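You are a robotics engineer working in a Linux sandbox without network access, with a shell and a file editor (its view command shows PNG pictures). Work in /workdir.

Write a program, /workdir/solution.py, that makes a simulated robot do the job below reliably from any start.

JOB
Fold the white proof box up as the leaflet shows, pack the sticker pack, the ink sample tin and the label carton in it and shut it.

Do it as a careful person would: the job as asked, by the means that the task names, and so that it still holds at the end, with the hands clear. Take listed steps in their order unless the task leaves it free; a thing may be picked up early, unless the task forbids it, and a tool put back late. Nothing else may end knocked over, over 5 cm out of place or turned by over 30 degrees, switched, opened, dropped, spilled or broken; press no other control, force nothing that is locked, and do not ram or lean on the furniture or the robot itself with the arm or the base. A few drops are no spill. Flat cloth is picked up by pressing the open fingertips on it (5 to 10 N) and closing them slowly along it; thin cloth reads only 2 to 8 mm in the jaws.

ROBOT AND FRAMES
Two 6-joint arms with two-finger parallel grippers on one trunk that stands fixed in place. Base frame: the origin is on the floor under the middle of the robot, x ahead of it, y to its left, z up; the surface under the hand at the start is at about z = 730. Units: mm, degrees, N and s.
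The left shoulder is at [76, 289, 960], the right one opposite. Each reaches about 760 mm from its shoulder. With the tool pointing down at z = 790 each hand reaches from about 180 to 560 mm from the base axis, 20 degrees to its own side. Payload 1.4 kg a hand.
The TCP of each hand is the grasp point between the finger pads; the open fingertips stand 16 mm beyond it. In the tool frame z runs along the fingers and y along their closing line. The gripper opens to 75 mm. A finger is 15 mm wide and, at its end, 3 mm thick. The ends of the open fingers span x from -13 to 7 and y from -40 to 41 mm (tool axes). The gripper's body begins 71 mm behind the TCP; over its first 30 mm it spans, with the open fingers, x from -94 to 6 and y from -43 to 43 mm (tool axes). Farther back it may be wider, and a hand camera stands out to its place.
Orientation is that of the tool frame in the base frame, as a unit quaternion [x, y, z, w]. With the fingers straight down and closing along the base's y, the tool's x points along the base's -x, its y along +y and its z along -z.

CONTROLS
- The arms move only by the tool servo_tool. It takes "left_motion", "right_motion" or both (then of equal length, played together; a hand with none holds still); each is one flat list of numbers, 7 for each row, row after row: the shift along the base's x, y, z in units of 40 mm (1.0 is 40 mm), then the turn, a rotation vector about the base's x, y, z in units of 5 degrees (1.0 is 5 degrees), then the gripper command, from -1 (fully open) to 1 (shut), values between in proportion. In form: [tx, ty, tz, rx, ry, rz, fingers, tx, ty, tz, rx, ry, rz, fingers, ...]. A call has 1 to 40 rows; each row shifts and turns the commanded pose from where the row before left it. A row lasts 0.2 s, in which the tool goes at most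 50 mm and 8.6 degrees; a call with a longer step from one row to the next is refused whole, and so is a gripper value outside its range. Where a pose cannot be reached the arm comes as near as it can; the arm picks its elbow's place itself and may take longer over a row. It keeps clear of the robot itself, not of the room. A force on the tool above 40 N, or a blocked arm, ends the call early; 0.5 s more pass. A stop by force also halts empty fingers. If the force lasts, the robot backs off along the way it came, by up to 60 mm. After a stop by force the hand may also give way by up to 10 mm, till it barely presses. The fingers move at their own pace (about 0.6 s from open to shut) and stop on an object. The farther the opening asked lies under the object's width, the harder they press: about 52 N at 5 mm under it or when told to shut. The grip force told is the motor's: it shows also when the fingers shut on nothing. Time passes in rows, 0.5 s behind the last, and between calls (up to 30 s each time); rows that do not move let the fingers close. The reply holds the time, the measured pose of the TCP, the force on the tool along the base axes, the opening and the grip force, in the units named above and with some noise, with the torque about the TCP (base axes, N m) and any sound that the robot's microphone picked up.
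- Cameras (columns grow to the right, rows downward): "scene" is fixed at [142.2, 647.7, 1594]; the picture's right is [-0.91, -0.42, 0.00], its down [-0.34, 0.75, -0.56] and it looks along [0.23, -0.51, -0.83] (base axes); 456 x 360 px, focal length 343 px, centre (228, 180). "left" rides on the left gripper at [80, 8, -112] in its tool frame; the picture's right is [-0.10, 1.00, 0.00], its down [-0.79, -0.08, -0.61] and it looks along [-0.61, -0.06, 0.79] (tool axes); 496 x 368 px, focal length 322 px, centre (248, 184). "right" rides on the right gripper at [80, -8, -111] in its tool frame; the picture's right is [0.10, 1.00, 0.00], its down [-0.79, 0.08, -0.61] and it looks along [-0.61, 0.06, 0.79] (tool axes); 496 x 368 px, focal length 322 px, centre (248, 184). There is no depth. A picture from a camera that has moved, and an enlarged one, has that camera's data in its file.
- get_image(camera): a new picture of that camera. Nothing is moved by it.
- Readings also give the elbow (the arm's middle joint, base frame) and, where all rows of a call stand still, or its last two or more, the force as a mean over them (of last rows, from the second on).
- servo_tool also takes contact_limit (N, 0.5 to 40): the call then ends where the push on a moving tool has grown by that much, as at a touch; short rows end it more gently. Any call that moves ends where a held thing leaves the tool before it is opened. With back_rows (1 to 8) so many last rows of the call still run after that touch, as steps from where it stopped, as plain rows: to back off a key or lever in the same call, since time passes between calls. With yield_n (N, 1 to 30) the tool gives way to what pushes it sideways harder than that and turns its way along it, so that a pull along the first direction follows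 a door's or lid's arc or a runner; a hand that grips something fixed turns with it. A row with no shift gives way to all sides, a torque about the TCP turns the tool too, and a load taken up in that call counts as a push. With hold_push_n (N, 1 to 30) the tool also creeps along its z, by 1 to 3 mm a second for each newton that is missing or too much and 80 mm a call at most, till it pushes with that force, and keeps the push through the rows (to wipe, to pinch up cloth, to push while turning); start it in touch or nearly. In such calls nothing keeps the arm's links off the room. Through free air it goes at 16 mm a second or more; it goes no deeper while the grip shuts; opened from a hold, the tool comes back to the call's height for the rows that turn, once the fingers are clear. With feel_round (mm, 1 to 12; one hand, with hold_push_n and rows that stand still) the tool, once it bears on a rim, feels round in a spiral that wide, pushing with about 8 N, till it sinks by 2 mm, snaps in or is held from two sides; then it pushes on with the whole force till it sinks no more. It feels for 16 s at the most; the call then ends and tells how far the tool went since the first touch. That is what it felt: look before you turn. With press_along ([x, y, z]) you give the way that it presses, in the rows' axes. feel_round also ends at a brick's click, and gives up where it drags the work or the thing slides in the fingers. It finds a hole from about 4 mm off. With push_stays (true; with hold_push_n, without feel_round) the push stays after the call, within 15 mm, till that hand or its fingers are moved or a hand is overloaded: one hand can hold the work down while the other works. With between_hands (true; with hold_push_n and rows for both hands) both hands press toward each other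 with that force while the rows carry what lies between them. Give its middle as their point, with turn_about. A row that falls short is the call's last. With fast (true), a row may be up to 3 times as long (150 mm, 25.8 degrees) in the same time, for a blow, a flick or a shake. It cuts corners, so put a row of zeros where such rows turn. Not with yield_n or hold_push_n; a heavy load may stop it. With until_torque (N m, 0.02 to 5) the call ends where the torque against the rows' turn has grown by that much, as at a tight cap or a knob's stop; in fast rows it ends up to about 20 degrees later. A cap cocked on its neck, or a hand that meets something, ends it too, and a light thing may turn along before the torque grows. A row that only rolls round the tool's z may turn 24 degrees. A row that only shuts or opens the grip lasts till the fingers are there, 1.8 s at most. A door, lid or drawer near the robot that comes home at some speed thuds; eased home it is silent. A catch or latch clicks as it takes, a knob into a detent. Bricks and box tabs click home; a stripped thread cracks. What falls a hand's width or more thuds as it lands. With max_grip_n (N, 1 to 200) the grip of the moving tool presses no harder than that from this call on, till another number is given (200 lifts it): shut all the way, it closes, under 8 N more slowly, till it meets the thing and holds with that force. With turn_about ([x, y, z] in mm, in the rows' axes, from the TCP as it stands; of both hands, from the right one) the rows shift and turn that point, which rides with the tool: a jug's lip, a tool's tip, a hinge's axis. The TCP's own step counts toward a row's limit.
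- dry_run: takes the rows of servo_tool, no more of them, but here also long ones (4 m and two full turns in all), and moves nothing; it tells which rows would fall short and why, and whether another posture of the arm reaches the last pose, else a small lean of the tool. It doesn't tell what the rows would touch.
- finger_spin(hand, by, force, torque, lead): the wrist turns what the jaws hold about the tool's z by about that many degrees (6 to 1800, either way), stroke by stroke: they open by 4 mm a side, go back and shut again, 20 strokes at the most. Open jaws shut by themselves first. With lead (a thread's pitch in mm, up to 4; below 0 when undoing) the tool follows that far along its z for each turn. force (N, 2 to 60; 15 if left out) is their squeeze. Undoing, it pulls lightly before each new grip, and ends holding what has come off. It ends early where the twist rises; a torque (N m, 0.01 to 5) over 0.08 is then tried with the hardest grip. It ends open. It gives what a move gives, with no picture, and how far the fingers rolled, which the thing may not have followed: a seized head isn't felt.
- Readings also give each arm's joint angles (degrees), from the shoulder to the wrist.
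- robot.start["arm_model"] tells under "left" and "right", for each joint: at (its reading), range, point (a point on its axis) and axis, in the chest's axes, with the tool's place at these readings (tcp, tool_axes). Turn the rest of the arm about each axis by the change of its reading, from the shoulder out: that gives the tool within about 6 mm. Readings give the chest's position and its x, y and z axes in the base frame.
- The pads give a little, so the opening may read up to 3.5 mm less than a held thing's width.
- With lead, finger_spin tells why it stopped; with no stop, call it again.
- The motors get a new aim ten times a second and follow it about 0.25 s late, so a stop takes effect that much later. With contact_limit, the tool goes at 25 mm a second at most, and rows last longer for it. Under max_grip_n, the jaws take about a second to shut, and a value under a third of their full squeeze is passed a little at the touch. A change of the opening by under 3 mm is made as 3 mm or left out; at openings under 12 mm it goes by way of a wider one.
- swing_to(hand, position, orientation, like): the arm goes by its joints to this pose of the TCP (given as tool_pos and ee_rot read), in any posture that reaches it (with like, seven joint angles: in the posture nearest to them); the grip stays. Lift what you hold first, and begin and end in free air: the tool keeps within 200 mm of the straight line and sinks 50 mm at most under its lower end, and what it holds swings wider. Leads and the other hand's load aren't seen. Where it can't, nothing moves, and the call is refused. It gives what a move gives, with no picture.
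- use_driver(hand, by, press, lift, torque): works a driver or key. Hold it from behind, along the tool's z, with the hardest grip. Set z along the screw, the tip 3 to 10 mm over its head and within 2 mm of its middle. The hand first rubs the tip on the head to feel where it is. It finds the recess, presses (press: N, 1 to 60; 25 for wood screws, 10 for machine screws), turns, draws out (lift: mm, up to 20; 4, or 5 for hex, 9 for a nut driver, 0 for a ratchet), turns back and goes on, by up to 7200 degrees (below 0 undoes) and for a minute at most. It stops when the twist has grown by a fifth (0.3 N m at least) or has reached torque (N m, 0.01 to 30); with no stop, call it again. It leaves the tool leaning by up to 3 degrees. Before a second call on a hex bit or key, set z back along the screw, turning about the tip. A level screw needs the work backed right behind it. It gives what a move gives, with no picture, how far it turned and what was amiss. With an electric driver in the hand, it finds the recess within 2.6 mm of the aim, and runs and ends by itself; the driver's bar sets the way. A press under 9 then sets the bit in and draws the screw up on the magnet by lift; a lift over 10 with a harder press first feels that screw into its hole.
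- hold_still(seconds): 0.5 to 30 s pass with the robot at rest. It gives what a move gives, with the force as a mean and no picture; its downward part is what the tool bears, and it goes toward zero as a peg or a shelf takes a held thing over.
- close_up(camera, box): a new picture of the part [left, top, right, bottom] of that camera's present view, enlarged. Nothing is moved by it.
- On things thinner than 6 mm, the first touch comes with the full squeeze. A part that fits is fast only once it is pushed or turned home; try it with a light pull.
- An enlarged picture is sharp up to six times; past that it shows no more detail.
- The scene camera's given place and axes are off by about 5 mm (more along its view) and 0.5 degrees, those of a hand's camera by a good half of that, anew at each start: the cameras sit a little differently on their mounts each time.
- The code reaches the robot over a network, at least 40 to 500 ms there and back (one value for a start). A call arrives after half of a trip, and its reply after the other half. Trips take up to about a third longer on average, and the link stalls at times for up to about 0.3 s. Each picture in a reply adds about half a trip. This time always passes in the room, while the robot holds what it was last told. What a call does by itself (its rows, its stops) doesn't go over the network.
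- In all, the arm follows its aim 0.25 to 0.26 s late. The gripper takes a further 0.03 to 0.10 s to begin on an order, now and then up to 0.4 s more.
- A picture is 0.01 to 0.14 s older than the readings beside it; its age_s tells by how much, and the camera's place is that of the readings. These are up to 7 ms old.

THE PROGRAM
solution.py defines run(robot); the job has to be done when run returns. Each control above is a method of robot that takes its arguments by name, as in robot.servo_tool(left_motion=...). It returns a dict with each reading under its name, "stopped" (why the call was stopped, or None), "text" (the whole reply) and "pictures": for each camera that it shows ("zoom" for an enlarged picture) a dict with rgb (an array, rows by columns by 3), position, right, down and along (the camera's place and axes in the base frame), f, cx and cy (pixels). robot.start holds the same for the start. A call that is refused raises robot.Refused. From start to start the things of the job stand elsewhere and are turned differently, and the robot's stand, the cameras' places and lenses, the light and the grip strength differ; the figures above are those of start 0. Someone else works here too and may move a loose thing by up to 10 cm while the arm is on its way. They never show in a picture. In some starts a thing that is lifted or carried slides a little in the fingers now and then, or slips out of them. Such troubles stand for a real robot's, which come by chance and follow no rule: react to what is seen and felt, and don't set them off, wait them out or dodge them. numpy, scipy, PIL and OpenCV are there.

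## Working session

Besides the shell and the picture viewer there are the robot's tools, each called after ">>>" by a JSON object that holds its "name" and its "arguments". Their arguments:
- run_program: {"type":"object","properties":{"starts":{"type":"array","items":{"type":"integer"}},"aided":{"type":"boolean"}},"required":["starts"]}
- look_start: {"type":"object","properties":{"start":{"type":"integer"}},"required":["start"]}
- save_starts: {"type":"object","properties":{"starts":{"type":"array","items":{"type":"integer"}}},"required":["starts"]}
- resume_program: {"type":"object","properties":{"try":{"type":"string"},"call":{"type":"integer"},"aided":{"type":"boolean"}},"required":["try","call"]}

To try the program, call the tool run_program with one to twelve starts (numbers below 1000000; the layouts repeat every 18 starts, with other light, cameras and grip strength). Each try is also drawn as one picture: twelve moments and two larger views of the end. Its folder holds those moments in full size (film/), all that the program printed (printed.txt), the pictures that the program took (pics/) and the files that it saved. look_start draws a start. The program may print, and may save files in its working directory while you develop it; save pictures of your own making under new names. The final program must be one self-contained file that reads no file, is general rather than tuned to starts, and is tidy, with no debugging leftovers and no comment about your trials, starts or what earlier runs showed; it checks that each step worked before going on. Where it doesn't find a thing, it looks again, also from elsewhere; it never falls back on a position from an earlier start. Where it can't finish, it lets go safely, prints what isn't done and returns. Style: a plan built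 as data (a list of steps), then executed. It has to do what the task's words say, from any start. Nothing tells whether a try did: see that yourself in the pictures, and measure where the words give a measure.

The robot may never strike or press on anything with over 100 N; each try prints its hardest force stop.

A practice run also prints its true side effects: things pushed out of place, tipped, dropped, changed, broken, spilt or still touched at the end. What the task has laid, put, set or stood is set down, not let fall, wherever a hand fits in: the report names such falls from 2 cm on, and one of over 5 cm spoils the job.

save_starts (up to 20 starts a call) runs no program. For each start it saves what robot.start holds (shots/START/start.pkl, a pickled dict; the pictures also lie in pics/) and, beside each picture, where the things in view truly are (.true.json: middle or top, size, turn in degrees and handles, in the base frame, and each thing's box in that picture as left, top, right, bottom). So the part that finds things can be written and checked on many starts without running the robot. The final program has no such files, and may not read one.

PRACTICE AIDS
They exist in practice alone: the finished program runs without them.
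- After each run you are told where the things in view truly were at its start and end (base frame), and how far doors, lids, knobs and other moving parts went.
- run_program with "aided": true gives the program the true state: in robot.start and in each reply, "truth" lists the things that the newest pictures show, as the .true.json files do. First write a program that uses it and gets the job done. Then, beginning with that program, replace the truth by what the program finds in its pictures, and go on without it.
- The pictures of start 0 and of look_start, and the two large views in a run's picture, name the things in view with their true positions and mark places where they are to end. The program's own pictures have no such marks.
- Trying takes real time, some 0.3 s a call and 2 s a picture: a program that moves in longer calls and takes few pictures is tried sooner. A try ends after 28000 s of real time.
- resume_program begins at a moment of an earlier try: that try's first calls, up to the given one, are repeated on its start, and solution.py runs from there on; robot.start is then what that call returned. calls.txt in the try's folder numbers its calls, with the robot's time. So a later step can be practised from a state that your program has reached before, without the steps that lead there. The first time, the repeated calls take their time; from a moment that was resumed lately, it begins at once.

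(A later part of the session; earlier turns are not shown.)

View /tmp/m.png

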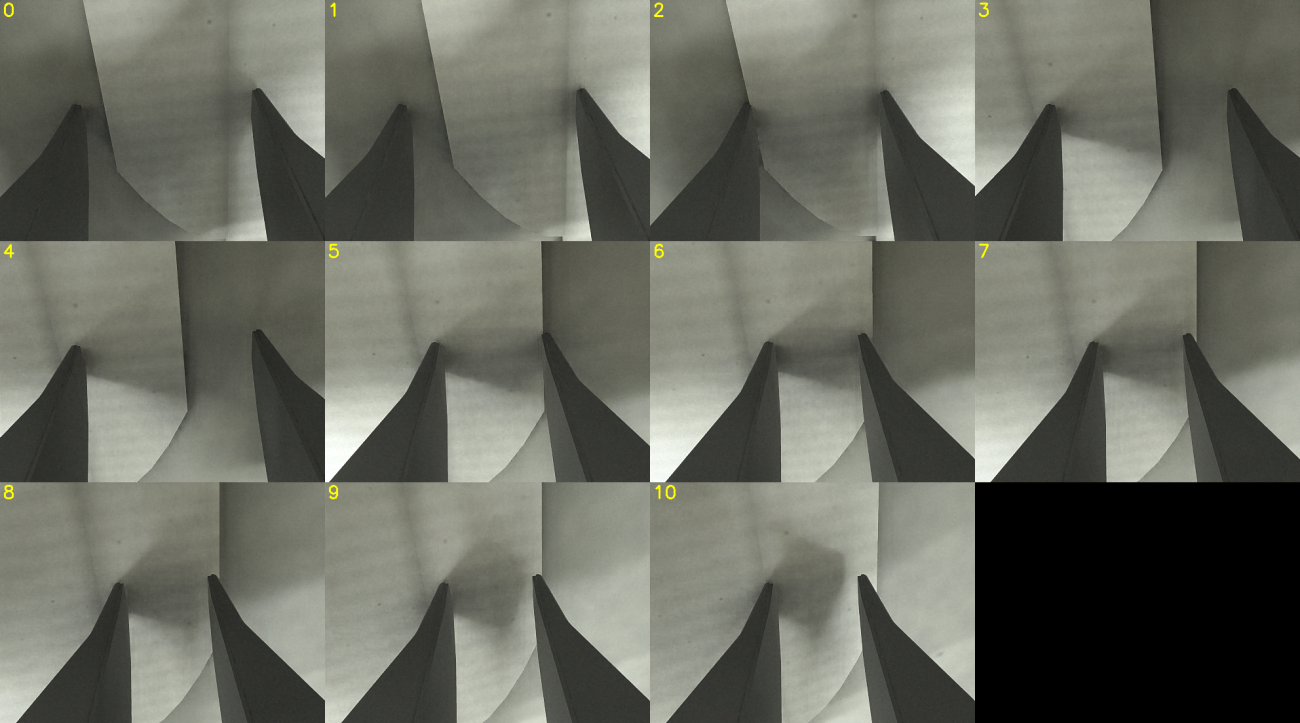

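```bash
cd /workdir; ls; ls dev; wc -l dev/*.py; cat solution.py
```

```text
dev
pics
runs
shots
solution.py
start0
__pycache__
an.py
base.py
cal.pkl
cal2.pkl
calfit.py
calrun.py
core.py
devjob.py
kin.py
mock.py
old
ops.py
rig.py
show.py
tail.sh
vis.py
   30 dev/an.py
   36 dev/base.py
   23 dev/calfit.py
   28 dev/calrun.py
  308 dev/core.py
   84 dev/devjob.py
   31 dev/kin.py
   34 dev/mock.py
  295 dev/ops.py
   93 dev/rig.py
   11 dev/show.py
   80 dev/vis.py
 1053 total
import sys
sys.path.insert(0,'/workdir/dev')
from devjob import *
def run(robot): drive(J,robot,13,go,('054_start13',293))
def dbg(j,arm,C,note,pt):
    qc=arm.chain.solve(arm.command)[0]; T=C.inv()*arm.true()
    log(f'{note:8s}',T(pt),'tilt %.1f'%np.degrees(np.arcsin(T.R[0,2])),'w',arm.opening,'sq',arm.squeeze,'F',C.R.T@arm.force,'M',np.round(C.R.T@arm.torque*100),'lead',qc-arm.q,'goal-q',arm.goal-arm.q)
def test(j,arm,name,along,flip,tilts):
    C,length=j.box.crease(name),41.2; width=length+16; out=C.R[:,0]
    def pose(tilt,z,w,s=0): return C*placed(fingers(tilt,0,flip),vec(s,along,z),tip(-flip,w))
    def way(tilt,w,ask,down,s=0,edge=0.,pull=0,**k):
        return Way(pose(tilt,2,w,s),ask,[(tip(-flip,w),-(down+max(edge,0))*Z-pull*out),(tip(flip,w),edge*Z)],**k)
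    level=-3; D=lambda n: dbg(j,arm,C,n,tip(-flip,arm.opening))
    j.travel(arm,pose(level,18,width,-8),width,tolerance=2); D('above')
    j.move(arm,Way(pose(level,3,width,-8),speed=10)); D('down'); j.tips(arm)
    j.move(arm,way(level,width,width,4,-8,-2)); D('6N')
    j.move(arm,way(level,width,width,14,-8,-6)); D('20N'); j.tips(arm)
    p=way(level,length+7,length-14,16,-7,-6,3,rows=3); j.move(arm,p,p,max_grip_n=14); D('pinch'); j.tips(arm)
    w=arm.opening
    for t in tilts:
        j.move(arm,way(t,w,length-14,18,-6,3,3,rows=2)); D(f't{t}'); j.tips(arm); log('      ',name,j.box.angle[name],j.box.pose)
    j.move(arm,Way(pose(0,5,width),width),Way(pose(0,60,width)))
def go(j):
    L,R=j.arms['left'],j.arms['right']
    test(j,L,'left lid wing',20,-1,[])
    test(j,L,'right lid wing',-20,1,[-1,3,8,14,20])
```

```bash
cd /workdir; cat dev/core.py
```

```text
import numpy as np
from scipy.spatial.transform import Rotation as Rot

X, Y, Z = np.eye(3)
TABLE = 730.0


class Trouble(Exception):
    """A step cannot be done as planned."""


def vec(*a):
    return np.array(a, float)


def unit(v):
    return v / np.linalg.norm(v)


def turn(axis, deg):
    t = np.radians(deg)
    x, y, z = axis
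    k = np.array([[0, -z, y], [z, 0, -x], [-y, x, 0]])
    return np.eye(3) + np.sin(t) * k + (1 - np.cos(t)) * k @ k


def rotvec(R):
    return np.degrees(Rot.from_matrix(R).as_rotvec())


def from_rotvec(v):
    n = np.linalg.norm(v)
    return turn(v / n, n) if n > 1e-9 else np.eye(3)


def wrap(deg):
    return (deg + 180) % 360 - 180


class Frame:
    """A place and axes; maps local points to the frame's parent."""

    def __init__(self, p=(0, 0, 0), R=np.eye(3)):
        self.p, self.R = np.array(p, float), R

    def __call__(self, pts):
        return np.asarray(pts, float) @ self.R.T + self.p

    def __mul__(self, other):
        return Frame(self(other.p), self.R @ other.R)

    def inv(self):
        return Frame(-self.R.T @ self.p, self.R.T)


def planar(x, y, yaw, z=TABLE):
    return Frame((x, y, z), turn(Z, yaw))


def about(point, axis, deg):
    R = turn(axis, deg)
    return Frame(point - R @ point, R)


# ---------------------------------------------------------------- arms

JOINTS = [0, 1, 3, 4, 5, 6]
STIFFNESS = vec(80, 80, 80, 10, 10, 10)          # N m per radian
FRICTION = vec(.15, .6, .4, .5, .2, .1)          # degrees by which a moving joint trails
SAG = vec(-.15, -.27, -.89, -1.1, .14, 0) / 50   # unread bending per degree of posture
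SAG_ZERO = vec(40, 20, 95, 55, 90, 0)
MOST_LEAD = 100                                  # mm by which the aim may lie beyond the tool without a stop
STRETCHED = vec(0, 0, 90, 0, 90, 0)


class Chain:
    """Forward and inverse kinematics of one arm as its motors read it."""

    def __init__(self, start, hand):
        m = start['arm_model'][hand]
        chest = vec(0, 0, 960)
        self.at = np.array(m['at'])[JOINTS]
        self.range = np.array(m['range'])[JOINTS]
        self.points = np.array(m['point'])[JOINTS] + chest
        self.axes = np.array([unit(np.array(a)) for a in np.array(m['axis'])[JOINTS]])
        self.tool = Frame(m['tcp'] + chest, Rot.from_matrix(np.array(m['tool_axes']).T).as_matrix())
        self.tool, self.points, self.axes = self.links(STRETCHED)
        self.at, self.axes = STRETCHED, np.round(self.axes)
        self.wrist = self.tool.inv()(vec(self.points[4, 0], *self.points[5, 1:]))

    def links(self, q):
        """The tool's frame, and each joint's point and axis."""
        F, points, axes = Frame(), [], []
        for p, a, d in zip(self.points, self.axes, q - self.at):
            points.append(F(p))
            axes.append(F.R @ a)
            F = F * about(p, a, d)
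        return F * self.tool, np.array(points), np.array(axes)

    def solve(self, T):
        """Joint angles for a tool frame, and how many degrees they keep from their limits."""
        P, A = self.points, self.axes
        w = T(self.wrist) - P[0]
        az = np.arctan2(w[1], w[0])
        M = turn(Z, -np.degrees(az)) @ T.R @ self.tool.R.T
        pitch, side, roll = np.arctan2(-M[2, 0], M[0, 0]), np.arcsin(np.clip(M[1, 0], -1, 1)), np.arctan2(-M[1, 2], M[1, 1])
        plane = (P[:, 0] - P[0, 0]) + 1j * (P[:, 2] - P[0, 2])
        upper, fore = plane[2] - plane[1], plane[3] - plane[2]
        d = np.hypot(w[0], w[1]) + 1j * w[2] - (P[4, 0] - P[3, 0]) * np.exp(-1j * pitch) - plane[1]
        c = (abs(d) ** 2 + abs(upper) ** 2 - abs(fore) ** 2) / (2 * abs(d) * abs(upper))
        elbow = abs(upper) * np.exp(1j * (np.angle(d) + np.arccos(np.clip(c, -1, 1))))
        q2, q23 = -np.angle(elbow / upper), -np.angle((d - elbow) / fore)
        q = STRETCHED + wrap(np.degrees([az * A[0, 2], q2, q23 - q2, pitch - q23, side * A[4, 2], roll * A[5, 0]]))
        stretch = (abs(upper) + abs(fore) - abs(d) - 4) / 2
        return q, min((q - self.range[:, 0]).min(), (self.range[:, 1] - q).min(), stretch)


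class Way:
    """One leg of a motion: where the tool goes, its opening, and the forces it is to put on things there."""

    def __init__(self, tool=None, width=None, push=(), twist=(0, 0, 0), rows=None, speed=25, by_joints=False):
        self.twist = 1000 * np.array(twist, float)
        self.tool, self.width, self.push, self.rows, self.speed, self.by_joints = tool, width, push, rows, speed, by_joints


class Arm:
    """One arm: its true pose from the readings, and rows that make up for its soft, sticky joints."""

    def __init__(self, start, hand):
        self.hand, self.chain = hand, Chain(start, hand)
        self.error = np.zeros(9)        # joint offsets and shift of the arm's foot, learnt from pictures
        self.bias, self.friction, self.slide = np.zeros(6), FRICTION.copy(), np.zeros(6)
        self.read(start)
        self.width = self.opening
        self.resync()

    def read(self, reply):
        h = self.hand
        self.q = np.array(reply[h + '_joint angles'])[JOINTS]
        self.told = Frame(reply[h + '_tool_pos'], Rot.from_quat(reply[h + '_ee_rot']).as_matrix())
        self.opening, self.force = reply[h + '_gripper_width'], np.array(reply[h + '_contact_force'])
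        self.torque, self.squeeze = np.array(reply[h + '_wrist_torque']), reply[h + '_gripper_force']

    def resync(self):
        """After a stop the robot's aim is where the tool stands."""
        self.command, self.goal, self.wrench = self.told, self.q.copy(), np.zeros(6)
        self.slide, self.extra = np.zeros(6), np.zeros(6)

    def true(self, q=None, error=None):
        q, e = self.q if q is None else q, self.error if error is None else error
        T = self.chain.links(q + e[:6] + SAG * (q - SAG_ZERO))[0]
        return Frame(T.p + e[6:], T.R)

    def radius(self, point):
        return np.linalg.norm((point - self.chain.points[0])[:2])

    def solve(self, T):
        q, _ = self.chain.solve(Frame(T.p - self.error[6:], T.R))
        q = (q - self.error[:6] + SAG * SAG_ZERO) / (1 + SAG)
        return q, min(_, (q - self.chain.range[:, 0]).min(), (self.chain.range[:, 1] - q).min())

    def rows(self, ways):
        out = []
        for way in ways:
            q0, T0, w0 = self.goal, self.true(self.goal), self.wrench
            T1 = T0 if way.tool is None else way.tool
            q1, w1 = self.solve(T1)[0], np.r_[0, 0, 0, way.twist]
            for at, force in way.push:
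                w1 += np.r_[force, np.cross(T1.R @ at, force)]
            swing = rotvec(T1.R @ T0.R.T)
            n = way.rows or int(np.ceil(max(1, np.linalg.norm(T1.p - T0.p) / way.speed, np.linalg.norm(swing) / min(7.5, way.speed / 4),
                                            np.linalg.norm((w1 - w0)[:3]) / 4)))
            if way.width is not None:
                self.width = way.width
            for f in np.arange(1, n + 1) / n:
                q, margin = (q0 + f * (q1 - q0), 9) if way.by_joints else self.solve(
                    Frame(T0.p + f * (T1.p - T0.p), from_rotvec(f * swing) @ T0.R))
                if margin < -2:
                    raise Trouble(f'the {self.hand} hand does not reach')
                out += self.step(q, w0 + f * (w1 - w0))
        return out

    def load(self, q, wrench):
        """How far each joint's aim has to lie ahead for a force and torque, and how far the tool's aim then does."""
        T, P, A = self.chain.links(q)
        load = (np.cross(A, T.p - P) @ wrench[:3] + A @ wrench[3:]) / 1000 / STIFFNESS
        return np.degrees(load), np.linalg.norm(load @ np.cross(A, T.p - P))

    def step(self, q, wrench):
        load, lead = self.load(q, wrench)
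        load *= min(1, MOST_LEAD / (1e-9 + lead))
        pressing = (np.abs(load) > 1) & (np.abs(q - self.goal) < .6)
        self.slide = np.where(pressing, np.sign(load), np.clip(self.slide + (q - self.goal) / .15, -1, 1))
        self.goal, self.wrench = q, wrench
        T = self.chain.links(np.clip(q + self.bias + self.extra + self.friction * self.slide + load, *(self.chain.range + (.5, -.5)).T))[0]
        shift, swing = T.p - self.command.p, rotvec(T.R @ self.command.R.T)
        n = int(np.ceil(max(1, np.linalg.norm(shift) / 49, np.linalg.norm(swing) / 8.4)))
        self.command = T
        return [[*shift / 40 / n, *swing / 5 / n, float(np.clip(1 - self.width / 37.5, -1, 1))]] * n

    def insist(self, gain=.8):
        """Under a load that is not known well: aim farther by what the joints still miss."""
        most = np.degrees(vec(5, 9, 7, 3, 3, 2) / STIFFNESS)
        self.extra = np.clip(self.extra + gain * (self.goal - self.q), -most, most)

    def learn(self):
        """After a free move: take the joints' miss into their bias and friction, and go on from where they are."""
        miss = np.clip(self.q - self.goal, -2, 2)
        moving = np.abs(self.slide) > .9
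        self.bias -= .7 * miss * moving
        self.friction = np.clip(self.friction - .15 * miss * self.slide * moving, .3 * FRICTION, 3 * FRICTION)
        self.goal = self.q.copy()


def tip(side=0, width=0):
    """The end of a finger (side 1 or -1), or the point between both, in the tool frame."""
    return vec(-3, side * width / 2, 16)


def placed(R, at, point=tip()):
    """The tool frame with axes R that has its given point at a place."""
    return Frame(at - R @ point, R)


# ---------------------------------------------------------------- the box

MID = 1.5
HINGES = {  # panel: parent, point of the crease in the flat blank, way out from it, length
    'left side': (None, (-91.5, 0), (-1, 0), 48.6),
    'right side': (None, (91.5, 0), (1, 0), 48.6),
    'left front ear': ('left side', (-116, -83.2), (0, -1), 58.5),
    'right front ear': ('right side', (116, -83.2), (0, -1), 58.5),
    'left back ear': ('left side', (-116, 83.2), (0, 1), 56.8),
    'right back ear': ('right side', (116, 83.2), (0, 1), 56.8),
    'front wall': (None, (0, -86.6), (0, -1), 50.1),
    'wall top': ('front wall', (0, -136.7), (0, -1), 6.7),
    'inner wall': ('wall top', (0, -143.4), (0, -1), 46),
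    'back wall': (None, (0, 86.5), (0, 1), 49.9),
    'lid': ('back wall', (0, 136.4), (0, 1), 163.1),
    'lid flap': ('lid', (0, 299.5), (0, 1), 40.7),
    'left lid wing': ('lid', (-86.8, 232), (-1, 0), 41.2),
    'right lid wing': ('lid', (86.8, 232), (1, 0), 41.2),
}
HALVES = {  # the right half of each panel's outline in the flat blank, or the whole of a right panel
    None: [(91.5, -86.6), (91.5, 86.5)],
    'side': [(91.5, -83.3), (140.1, -83.3), (140.1, 83.3), (91.5, 83.3)],
    'front ear': [(93.4, -83.2), (93.4, -141.7), (127.8, -141.7), (138.6, -121), (138.6, -83.2)],
    'back ear': [(138.6, 83.2), (138.6, 120), (128.3, 140), (93.4, 140), (93.4, 83.2)],
    'front wall': [(91.4, -136.7), (91.4, -86.6)],
    'wall top': [(87.6, -143.4), (88, -136.7)],
    'inner wall': [(32.3, -189.4), (34, -192.6), (65, -192.6), (66.7, -189.4), (85, -189.4), (87.6, -143.4)],
    'back wall': [(91, 86.5), (91, 136.4)],
    'lid': [(86.8, 136.4), (86.8, 299.5)],
    'lid flap': [(82, 299.5), (69.3, 340.2)],
    'lid wing': [(86.8, 142), (95, 144.7), (103, 150.4), (113, 162), (121, 173.5), (128, 188), (128, 275.7), (86.8, 291.3)],
}


def outline(name):
    """A panel's corners, counter-clockwise."""
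    if name in HALVES:
        half = np.array(HALVES[name])
        return np.r_[half, half[::-1] * (-1, 1)]
    side, kind = name.split(' ', 1)
    return np.array(HALVES[kind]) if side == 'right' else np.array(HALVES[kind])[::-1] * (-1, 1)


def along_edges(corners, step):
    return np.concatenate([np.linspace(a, b, 1 + int(np.linalg.norm(b - a) / step), endpoint=False)
                           for a, b in zip(corners, np.roll(corners, -1, 0))])


RIMS = {name: np.insert(along_edges(outline(name), 12), 2, MID, axis=1) for name in HINGES}


class Box:
    """Where the blank lies and how far each crease is folded."""

    def __init__(self, x=0, y=0, yaw=0):
        self.pose = vec(x, y, yaw)
        self.angle = dict.fromkeys(HINGES, 0.0)

    def frame(self):
        return planar(*self.pose)

    def panel(self, name):
        """Maps the flat blank's points of a panel to where they are."""
        if name is None:
            return self.frame()
        parent, at, out, _ = HINGES[name]
        return self.panel(parent) * about(vec(*at, MID), np.cross(vec(*out, 0), Z), self.angle[name])

    def crease(self, name):
        """On the parent's underside: x out over the crease, y along it, z to the inner face."""
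        parent, at, out, _ = HINGES[name]
        out = vec(*out, 0)
        return self.panel(parent) * Frame((*at, 0), np.array([out, np.cross(Z, out), Z]).T)

    def bent(self, angles):
        """The same box with some creases folded otherwise."""
        other = Box(*self.pose)
        other.angle = {**self.angle, **angles}
        return other

    def raised(self, but=()):
        """Points on the rims of the panels that stand up."""
        points = np.concatenate([self.panel(name)(RIMS[name]) for name in HINGES if name not in but])
        return points[points[:, 2] > TABLE + 8]
```

```bash
cd /workdir; cat dev/ops.py; cat dev/devjob.py
```

```text
from core import *
from itertools import product

OPEN = 75
HULL = np.array([(-44, 0, -90, 62), (-44, 0, -135, 52), (-44, 0, -175, 48), (80, 0, -112, 34), (30, 0, -110, 30), (-20, 0, -40, 34)], float)
BLOCKS = np.array([[(-94, -43, -101), (6, 43, -71)], [(-80, -38, -200), (-8, 38, -101)], [(0, -12, -125), (70, 12, -100)], [(62, -24, -140), (106, 24, -98)]], float)
CORNERS = np.array([c for low, high in BLOCKS for c in product(*zip(low, high))])
PARK = {'left': (250, 520, 900), 'right': (250, -480, 900)}


def fingers(tilt=0, lean=0, flip=1):
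    """Tool axes in a crease's frame: fingers down, closing across the crease, leaned along it, then tilted inward."""
    return turn(Y, -tilt) @ turn(X, lean) @ np.array([flip * Y, flip * X, -Z]).T


def spheres(arm, q):
    T, P, _ = arm.chain.links(q)
    links = [(*(P[i] + f * (P[i + 1] - P[i])), 42) for i in (1, 2) for f in np.linspace(.2, 1, 5)]
    return np.r_[np.c_[T(HULL[:, :3]), HULL[:, 3]], links]


def trunk_gap(S):
    d = np.maximum(np.abs(S[:, :3] - (46, 0, 857)) - (116, 432, 18), 0)
    return (np.linalg.norm(d, axis=1) - S[:, 3]).min()


def room(T, points):
    """How far the hand's body and camera keep from the table and from these points."""
    local = T.inv()(points)[:, None]
    outside = np.linalg.norm(np.maximum(np.maximum(BLOCKS[:, 0] - local, local - BLOCKS[:, 1]), 0), axis=2)
    return min(outside.min(initial=99), T(CORNERS)[:, 2].min() - TABLE)


def lowest(T):
    return T(np.r_[CORNERS, [tip(1, OPEN), tip(-1, OPEN)]])[:, 2].min() - TABLE


def gap(A, B):
    return (np.linalg.norm(A[:, None, :3] - B[:, :3], axis=2) - A[:, None, 3] - B[:, 3]).min()


class Job:
    def other(self, arm):
        return self.arms['left' if arm.hand == 'right' else 'right']

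    def play(self, *parts, free=False, **options):
        """Runs (arm, ways) pairs together; returns the last reply."""
        rows = {arm.hand: arm.rows(ways) for arm, ways in parts}
        n = max(map(len, rows.values()))
        rows = {h: r + [[0] * 6 + r[-1][6:]] * (n - len(r)) for h, r in rows.items()}
        for i in range(0, n, 40):
            reply = self.robot.servo_tool(**{h + '_motion': [float(x) for row in r[i:i + 40] for x in row] for h, r in rows.items()}, **options)
            self.read(reply)
            if reply['stopped'] or 'out of reach' in reply['text']:
                for arm, _ in parts:
                    arm.resync()
                return reply
        if free:
            for arm, _ in parts:
                arm.learn()
        return reply

    def read(self, reply):
        self.heard(reply)
        for arm in self.arms.values():
            arm.read(reply)

    def move(self, arm, *ways, **options):
        return self.play((arm, ways), **options)

    def wait(self, seconds):
        while seconds > 0:
            self.read(self.robot.hold_still(seconds=min(seconds, 30)))
            seconds -= 30

    def settle(self, arm, T, tolerance=.8, tries=3):
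        for _ in range(tries):
            if np.linalg.norm(arm.true()(tip()) - T(tip())) < tolerance:
                break
            self.move(arm, Way(T, rows=2), free=True)

    def track(self, arm, T, width=None, tolerance=2.5, tries=3, **options):
        """Goes to a tool frame against a load that is not known, by aiming farther as long as the tool falls short."""
        self.move(arm, Way(T, width, speed=10), **options)
        for _ in range(tries):
            if np.linalg.norm(arm.true()(tip()) - T(tip())) < tolerance:
                break
            arm.insist()
            self.move(arm, Way(T, rows=1), **options)

    def over(self, arm, T, height):
        """Two raised tool frames, above where the hand is and above T, between which it passes at that height."""
        ends = arm.true(), T
        for extra in range(0, 121, 15):
            up = []
            for F in ends:
                rise = max(0, height + extra - lowest(F))
                up.append(next((U for f in (1, .75, .5) for U in [Frame(F.p + f * rise * Z, F.R)] if arm.solve(U)[1] > 0), F))
            q0, q1 = (arm.solve(U)[0] for U in up)
            between = [arm.true(q0 + f * (q1 - q0)) for f in np.linspace(0, 1, 8)[1:-1]]
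            if min(map(lowest, between)) > height - 8:
                break
        return up[0], *between, up[1]

    def travel(self, arm, T, width=None, height=68, tolerance=.8):
        """Up, over and down to a tool frame."""
        first, *_, last = self.over(arm, T, height)
        self.move(arm, Way(first, speed=30), Way(last, width, speed=36, by_joints=True), Way(T), free=True)
        self.settle(arm, T, tolerance)

    def park(self, arm):
        self.travel(arm, Frame(PARK[arm.hand], np.diag([-1., 1, -1])), tolerance=20)

    def ease(self, arm, poses, points):
        """How comfortably an arm takes these tool frames: degrees from joint limits, or millimetres from things."""
        worst, beside = 12, spheres(self.other(arm), self.other(arm).q)
        for T in poses:
            q, margin = arm.solve(T)
            worst = min(worst, margin)
            if worst < -3:
                return worst - 20
            S = spheres(arm, q)
            worst = min(worst, room(T, points) - 3, trunk_gap(S) / 2, gap(S, beside) / 2)
        return worst

    def passes(self, arm, poses):
        """Asks the robot whether it would go over to these tool frames and through them."""
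        rows, last = [], arm.command
        for T in [*self.over(arm, poses[0], 68), *poses]:
            T = arm.chain.links(arm.solve(T)[0])[0]
            rows += [*(T.p - last.p) / 40, *rotvec(T.R @ last.R.T) / 5, 0]
            last = T
        text = self.robot.dry_run(**{arm.hand + '_motion': [float(x) for x in rows]})['text']
        self.note('dry', text[:150])
        return 'would fall short' not in text

    def choose(self, options, poses, cost, but=()):
        """The option (arm first) whose tool frames are taken most comfortably."""
        points = np.r_[self.box.raised(but), self.things()]
        rated = [(e - cost(*o), e, o) for o in options for e in [self.ease(o[0], poses(*o), points)]]
        for _, e, o in sorted((r for r in rated if r[1] > .5), key=lambda r: -r[0])[:12]:
            if self.passes(o[0], poses(*o)):
                self.note('choose', round(e, 1), o[0].hand, o[1:])
                return o
        raise Trouble('out of reach')

    def slide_box(self, arm, pose, at=(0, 0)):
        """Presses on the blank with the open fingertips and slides it to a place."""
        old, new = self.box.frame(), planar(*pose)

        def grips(arm, yaw, lean):
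            return [F * placed(turn(Z, yaw) @ fingers(0, lean), vec(*at, 3 + 5 * abs(np.sin(np.radians(lean))))) for F in (old, new)]
        T0, T1 = grips(*self.choose(product([arm], range(0, 360, 30), (-30, -15, 0, 15, 30)), grips, lambda a, y, l: .2 * abs(l)))
        down = [(tip(), -14 * Z)]
        drag = [(tip(), -14 * Z + 6 * (T1.p - T0.p) / (10 + np.linalg.norm(T1.p - T0.p)))]
        self.travel(arm, Frame(T0.p + 20 * Z, T0.R), OPEN, tolerance=3)
        self.move(arm, Way(T0, speed=10), Way(T0, push=down), Way(T0, push=drag), Way(T1, push=drag, speed=12), Way(T1, push=drag, rows=3))
        self.st(arm, new, 'slid')
        T = arm.true()
        self.move(arm, Way(T, push=down, rows=2), Way(T, rows=1), Way(Frame(T.p + 45 * Z, T.R)))
        self.look(arm.hand, note='slid')

    def fold(self, arm, name, places, strokes=None, seconds=10):
        """Ratchets a panel up: one finger presses on its crease, the other pinches its edge, and the hand tips over.
        Once the panel stands steep enough the jaws close on its faces and bend it far enough to stay up."""
        C, length = self.box.crease(name), HINGES[name][3]
        width, out = length + 16, C.R[:, 0]

        def pose(along, flip, tilt, z, w, s=0):
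            return C * placed(fingers(tilt, 0, flip), vec(s, along, z), tip(-flip, w))

        def cost(arm, along, flip, top):
            lead = arm.load(arm.solve(pose(along, flip, 30, 3, length))[0], vec(0, 0, -20, 0, 0, 0))[1]
            return .02 * abs(along) + .1 * lead - 1.1 * top
        _, *o, top = self.choose(product([arm], places, (1, -1), (52, 48, 44, 40)),
                                 lambda a, c, f, top: [pose(c, f, *p) for p in ((-3, 30, width, -9), (-3, 3, width), (top, 3, length), (top, 3, 3), (0, 60, 30))], cost)
        flip = o[1]

        def way(tilt, w, ask, down, s=0, edge=0., pull=0, **k):
            """The inner finger presses at the crease; the outer one presses down too, or lifts."""
            return Way(pose(*o, tilt, 2, w, s), ask, [(tip(-flip, w), -(down + max(edge, 0)) * Z - pull * out), (tip(flip, w), edge * Z)], **k)
        level, inside, held = -np.degrees(3 / width), 7, 0
        self.travel(arm, pose(*o, level, 18 + length * np.sin(np.radians(self.box.angle[name])), width, -8), width, tolerance=2)
        self.move(arm, Way(pose(*o, level, 3, width, -8), speed=10), way(level, width, width, 14, -8, -6))
        for stroke in range(7):
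            pinch = way(level, length + inside, length - 14, 16, -inside, -6, 3, rows=3)
            self.move(arm, pinch, pinch, max_grip_n=14)
            w = arm.opening
            self.st(arm, C, f'pinch', tip(-flip, w))
            if w < length - 10:
                self.move(arm, *[way(level, v, v - 3, 16, rows=1) for v in np.arange(w, 0, -5)], way(level, 3, 0, 16, rows=2), max_grip_n=24)
                self.st(arm, C, f'shut', tip(-flip, arm.opening))
                self.move(arm, *[way(t, 3, 0, 6, twist=-(.3 + .02 * t) * C.R[:, 1], rows=3) for t in np.linspace(0, top, 6)], max_grip_n=36)
                self.st(arm, C, f'rolled {np.degrees(np.arcsin(arm.true().R[:, 2] @ C.R[:, 0])):.0f}')
                self.wait(seconds)
                self.look(arm.hand, note='top')
                self.move(arm, way(-4, 3, 0, 3, speed=30), Way(pose(*o, -4, 5, 3)), Way(pose(*o, -4, 8, 3), 26, rows=3), Way(pose(*o, -2, 66, 3, 4)))
                break
            inside = max(0, w - length)
            self.move(arm, *[way(t, w - inside * f, length - 14, d, inside * (f - 1), e, p, rows=2) for t, f, d, e, p in ((3, 1, 18, 2, 4), (9, .9, 17, 3, 4), (18, .8, 16, 4, 3))])
            self.st(arm, C, f'mid', tip(-flip, arm.opening))
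            self.move(arm, *[way(t, w - inside * f, length - 14, d, inside * (f - 1), e, p, rows=2) for t, f, d, e, p in ((27, .5, 15, 4, 2), (top / 2 + 13.5, .2, 14, 4, 1), (top, 0, 13, 4, 0))], max_grip_n=12)
            held += arm.squeeze > 3
            self.st(arm, C, f'top', tip(-flip, arm.opening))
            if arm.squeeze > 3:
                self.wait(3)
            self.look(arm.hand, note='top')
            inside = 0 if arm.squeeze > 3 else 7
            self.move(arm, way(top, length + 6, length + 6, 10, rows=2), way(level, width - 6, width - 6 + inside, 10, -inside, speed=22), max_grip_n=40)
            if held == strokes:
                self.move(arm, Way(pose(*o, 0, 5, width), width), Way(pose(*o, 0, 60, width)))
                break
        self.look(arm.hand, note='done')

    def hold(self, arm, at, away, force=16):
        """Presses the blank down with the open fingertips, the hand leaning away from the work."""
        B = self.box.frame()

        def pose(arm, yaw, lean, z=2):
            return B * placed(turn(Z, yaw) @ fingers(0, lean), vec(*at, z + 5 * abs(np.sin(np.radians(lean)))))

        def cost(arm, yaw, lean):
            T = B.inv() * pose(arm, yaw, lean)
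            return -.25 * (T(CORNERS)[:, :2] @ unit(vec(*away))).min()
        o = self.choose(product([arm], range(0, 360, 15), range(-40, 41, 10)), lambda *o: [pose(*o, 70), pose(*o)], cost)
        self.travel(arm, pose(*o, 15), 0, tolerance=3)
        self.move(arm, Way(pose(*o, 3), speed=10), Way(pose(*o), push=[(tip(), -force * Z)]))

    def let_go(self, arm):
        T = arm.true(arm.goal)
        self.move(arm, Way(T, rows=2), Way(Frame(T.p + 60 * Z, T.R)))

    def roll_ear(self, arm, name, top=143, seconds=15):
        """Takes an upright ear by its faces and turns it round its crease."""
        side, at, out, _ = HINGES[name]
        s, start = np.sign(at[0]), self.box.angle[name]

        def pose(arm, flip, lean, wall, angle, up=0):
            R = np.array([np.cross(flip * Z, -s * X), flip * Z, -s * X]).T @ turn(Y, lean)
            return self.box.bent({side: wall, name: angle}).panel(name) * placed(R, vec(s * (116 + up), at[1] + 36 * out[1], MID))
        o = self.choose(product([arm], (1, -1), range(-20, 21, 10), (78, 83, 87)),
                        lambda *o: [pose(*o, start, 50), *[pose(*o, a) for a in np.linspace(start, top, 4)], pose(*o, 80, 50)],
                        lambda a, f, l, w: .2 * abs(l) + .3 * abs(w - 83))
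        self.travel(arm, pose(*o, start, 36), 30, tolerance=2)
        self.move(arm, Way(pose(*o, start), speed=15), free=True)
        self.move(arm, Way(None, 0, rows=4), max_grip_n=24)
        self.st(arm, self.box.frame(), 'ear')
        self.move(arm, *[Way(pose(*o, a), rows=1) for a in np.linspace(start, top, 21)[1:]])
        self.wait(seconds)
        self.st(arm, self.box.frame(), 'ear top')
        self.look(arm.hand, note='top')
        self.move(arm, *[Way(pose(*o, a), rows=1) for a in np.linspace(top, 78, 10)[1:]], Way(None, 24, rows=3), Way(pose(*o, 78, 50)))
        self.look(arm.hand, note='done')

    def roll_front(self, arm, holder):
        """Lifts the front wall with one finger, then folds the inner wall over the ears and squeezes its tabs home."""
        C = self.box.crease('front wall')
        edge = C.inv()(self.box.panel('inner wall')((0, -189.4, 0)))[0]

        def pose(lean, flip, s, z, w, tilt):
            lean *= np.clip((70 - s) / 70, 0, 1)
            return C * placed(fingers(tilt, lean, flip), vec(s, -35, z + 5 * abs(np.sin(np.radians(lean)))), tip(-flip, w))
        # the inner fingertip's way out from the crease and up, the opening and the tilt
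        under = [(edge + 14, 4, 0, -30), (edge - 8, 5, 0, -30), (edge - 12, 22, 0, -32), (72, 41, 0, -35), (56, 56, 0, -38),
                 (39, 68, 0, -40), (20, 76, 0, -40), (0, 80, 0, -35), (-14, 78, 0, -30)]
        over = [(-22, 68, 0, -25), (-25, 56, 50, -20), (-25, 45, 50, -15), (-22, 34, 40, -10), (-17, 26, 24, -5), (-9, 20, 8, 0)]
        o = self.choose(product([arm], (20, 30), (1, -1)), lambda a, *o: [pose(*o, *p) for p in (under[0], under[5], over[0], over[3], over[5])] , lambda a, l, f: .3 * abs(l - 25))[1:]
        self.travel(arm, pose(*o, *under[0]), 0, tolerance=1.5)
        for p in under[1:] + over:
            self.track(arm, pose(*o, *p), p[2], max_grip_n=200)
            self.st(arm, C, f'{p[0]:.0f} {p[1]:.0f} w{p[2]:.0f}', tip(-o[1], arm.opening))
            if p in over: self.look(arm.hand)
        self.move(arm, Way(None, 0, rows=4))
        self.st(arm, C, 'squeezed'); self.look(arm.hand)
        self.let_go(holder)
        self.mark()

    def press_top(self, arm):
        C = self.box.crease('front wall')

        def pose(arm, yaw, lean, tilt, z):
            return C * placed(turn(Y, -tilt) @ turn(X, lean) @ turn(Z, yaw) @ fingers(), vec(-4, 60, z))
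        o = self.choose(product([arm], (60, 90, 120, 240, 270, 300), (-20, -10, 0, 10), (0, 10, 20)), lambda *o: [pose(*o, 70), pose(*o, 52)], lambda a, y, l, t: .2 * (abs(l) + t))
        self.travel(arm, pose(*o, 66), 0)
        self.move(arm, Way(pose(*o, 55), speed=8))
        for force in (8, 16, 24, 30, 35):
            self.move(arm, Way(pose(*o, 53), push=[(tip(), -force * Z)]))
            self.wait(3)
            self.st(arm, C, f'press {force}')
            self.look('right')
        self.wait(15)
        self.look(arm.hand)
        self.mark()
        self.let_go(arm)
        self.look(arm.hand)
"""development scaffolding: logging, truth, checkpoints"""
import os,pickle,traceback,copy
from core import *
from an import boxpose
np.set_printoptions(precision=1,suppress=True,linewidth=200)
LOG=open('log.txt','w')
def log(*a): print(*a,file=LOG,flush=True)
SHORT={'left side':'LS','right side':'RS','front wall':'FW','wall top':'WT','inner wall':'IW','back wall':'BW','lid':'LID','lid flap':'FL','left lid wing':'LW','right lid wing':'RW','left front ear':'LFE','right front ear':'RFE','left back ear':'LBE','right back ear':'RBE'}
CAL={k:np.array(v[:9]) for k,v in pickle.load(open('/workdir/dev/cal2.pkl','rb')).items()}
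class Counted:
    def __init__(s,r): s.r=r; s.n=0; s.start=r.start; s.Refused=getattr(r,'Refused',Exception)
    def __getattr__(s,k):
        f=getattr(s.r,k)
        def g(**a): s.n+=1; return f(**a)
        return g
class Aided:
    def setup(s,robot,start,resume=None):
        s.robot=Counted(robot); s.rec=[]; s.truth={}
        if resume:
            d=pickle.load(open(f'/workdir/runs/{resume[0]}/state_{resume[1]}.pkl','rb')); s.__dict__.update(d); s.robot.n=resume[1]
            for a in s.arms.values(): a.__dict__.setdefault('extra',np.zeros(6))
            return
        st=robot.start
        s.arms={h:Arm(st,h) for h in('left','right')}
        for h,a in s.arms.items(): a.error=CAL[start,h].copy()
        s.box=Box(); s.scene={k:np.array(v) for k,v in st['pictures']['scene'].items()}; s.take(st['truth'])
    def take(s,truth):
        th={t['name']:t for t in truth}; s.truth.update(th)
        if 'white proof box' in th:
            o,yaw=boxpose(truth); s.box.pose=vec(o[0],o[1],yaw); s.z=th['white proof box']['centre'][2]
        for k in HINGES:
            if 'white proof box '+k in th: s.box.angle[k]=th['white proof box '+k]['now']
        return th
    def look(s,c='scene',at=(0,0,20),size=380,note=''):
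        if c=='scene':
            from an import proj
            p=s.scene; P=s.box.frame()(at); q=proj(p,P); k=size/2*p['f']/np.linalg.norm(P-p['position'])
            r=s.robot.close_up(camera='scene',box=[int(max(0,q[0]-k*1.27)),int(max(0,q[1]-k)),int(min(456,q[0]+k*1.27)),int(min(360,q[1]+k))])
        else: r=s.robot.get_image(camera=c)
        old=dict(s.box.angle); th=s.take(r['truth'])
        s.rec.append(dict(cam=c,pic=list(r['pictures'].values())[0],q={h:a.q.copy() for h,a in s.arms.items()},w={h:a.opening for h,a in s.arms.items()},truth=r['truth'],box=copy.deepcopy(s.box)))
        b=th.get('white proof box',{})
        log(f'  pic{len(s.rec)-1} {note}',s.box.pose,'z',getattr(s,'z',0),'tilt',b.get('tilt'),' '.join(f"{v}={s.box.angle[k]:.0f}" for k,v in SHORT.items() if abs(s.box.angle[k]-old[k])>.7))
    def mark(s,note=''):
        pickle.dump({k:v for k,v in s.__dict__.items() if k not in('robot','rec')},open(f'state_{s.robot.n}.pkl','wb')); log('== call',s.robot.n,note)
    def st(s,arm,F,note='',pt=None):
        T=F.inv()*arm.true()
        log('   ',note,T(tip() if pt is None else pt),'w',arm.opening,'sq',arm.squeeze,'F',F.R.T@arm.force,'M',np.round(F.R.T@arm.torque*100))
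    def heard(s,reply):
        ex=[l[:160] for l in reply['text'].split('\n') if l and not l.startswith(('time','left_','right_','chest','left joints allow','right joints allow','stops so'))]
        if ex or reply['stopped']: log('  !!',s.robot.n,*ex)
def drive(cls,robot,start,fn,resume=None):
    j=cls(); j.setup(robot,start,resume)
    try: fn(j)
    except Exception: log(traceback.format_exc()[-700:])
    finally: pickle.dump(j.rec,open('rec.pkl','wb'))
from ops import *
import ops
class J(Aided,Job):
    def note(s,*a): log('  ',*a)
    def things(s):
        out=[np.zeros((0,3))]
        for k,(a,b,h) in {'sticker pack':(40,25,759),'ink sample tin':(22,22,767),'label carton':(38,23,765),'proofs board':(70,140,745)}.items():
            t=s.truth.get(k)
            if t: out.append(planar(*t['centre'][:2],t['yaw'],h)(np.insert(along_edges(np.array([(a,b),(-a,b),(-a,-b),(a,-b)],float),15),2,0,axis=1)))
        return np.concatenate(out)
def tips(j,arm,note=''):
    r=j.robot.close_up(camera=arm.hand,box=[130,90,370,230]); j.take(r['truth']); j.rec.append(dict(cam='zoom',pic=list(r['pictures'].values())[0])); log('  zoom',len(j.rec)-1,note)
J.tips=tips
def why(j,options,poses,but=(),top=6):
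    points=np.r_[j.box.raised(but),j.things()]; out=[]
    for o in options:
        arm=o[0]; beside=spheres(j.other(arm),j.other(arm).q); M=[]
        for T in poses(*o):
            q,m=arm.solve(T); S=spheres(arm,q); M.append([m,room(T,points)-3,trunk_gap(S)/2,gap(S,beside)/2])
        M=np.array(M); out.append((M.min(),o[1:],M.min(0),M.argmin(0)))
    for r in sorted(out,key=lambda r:-r[0])[:top]: log('why',r[1],'ik,room,trunk,other',r[2],r[3])
_choose=Job.choose
def choose(j,options,poses,cost,but=()):
    options=list(options)
    try: return _choose(j,options,poses,cost,but)
    except Trouble:
        why(j,options,poses,but); raise
J.choose=choose
```

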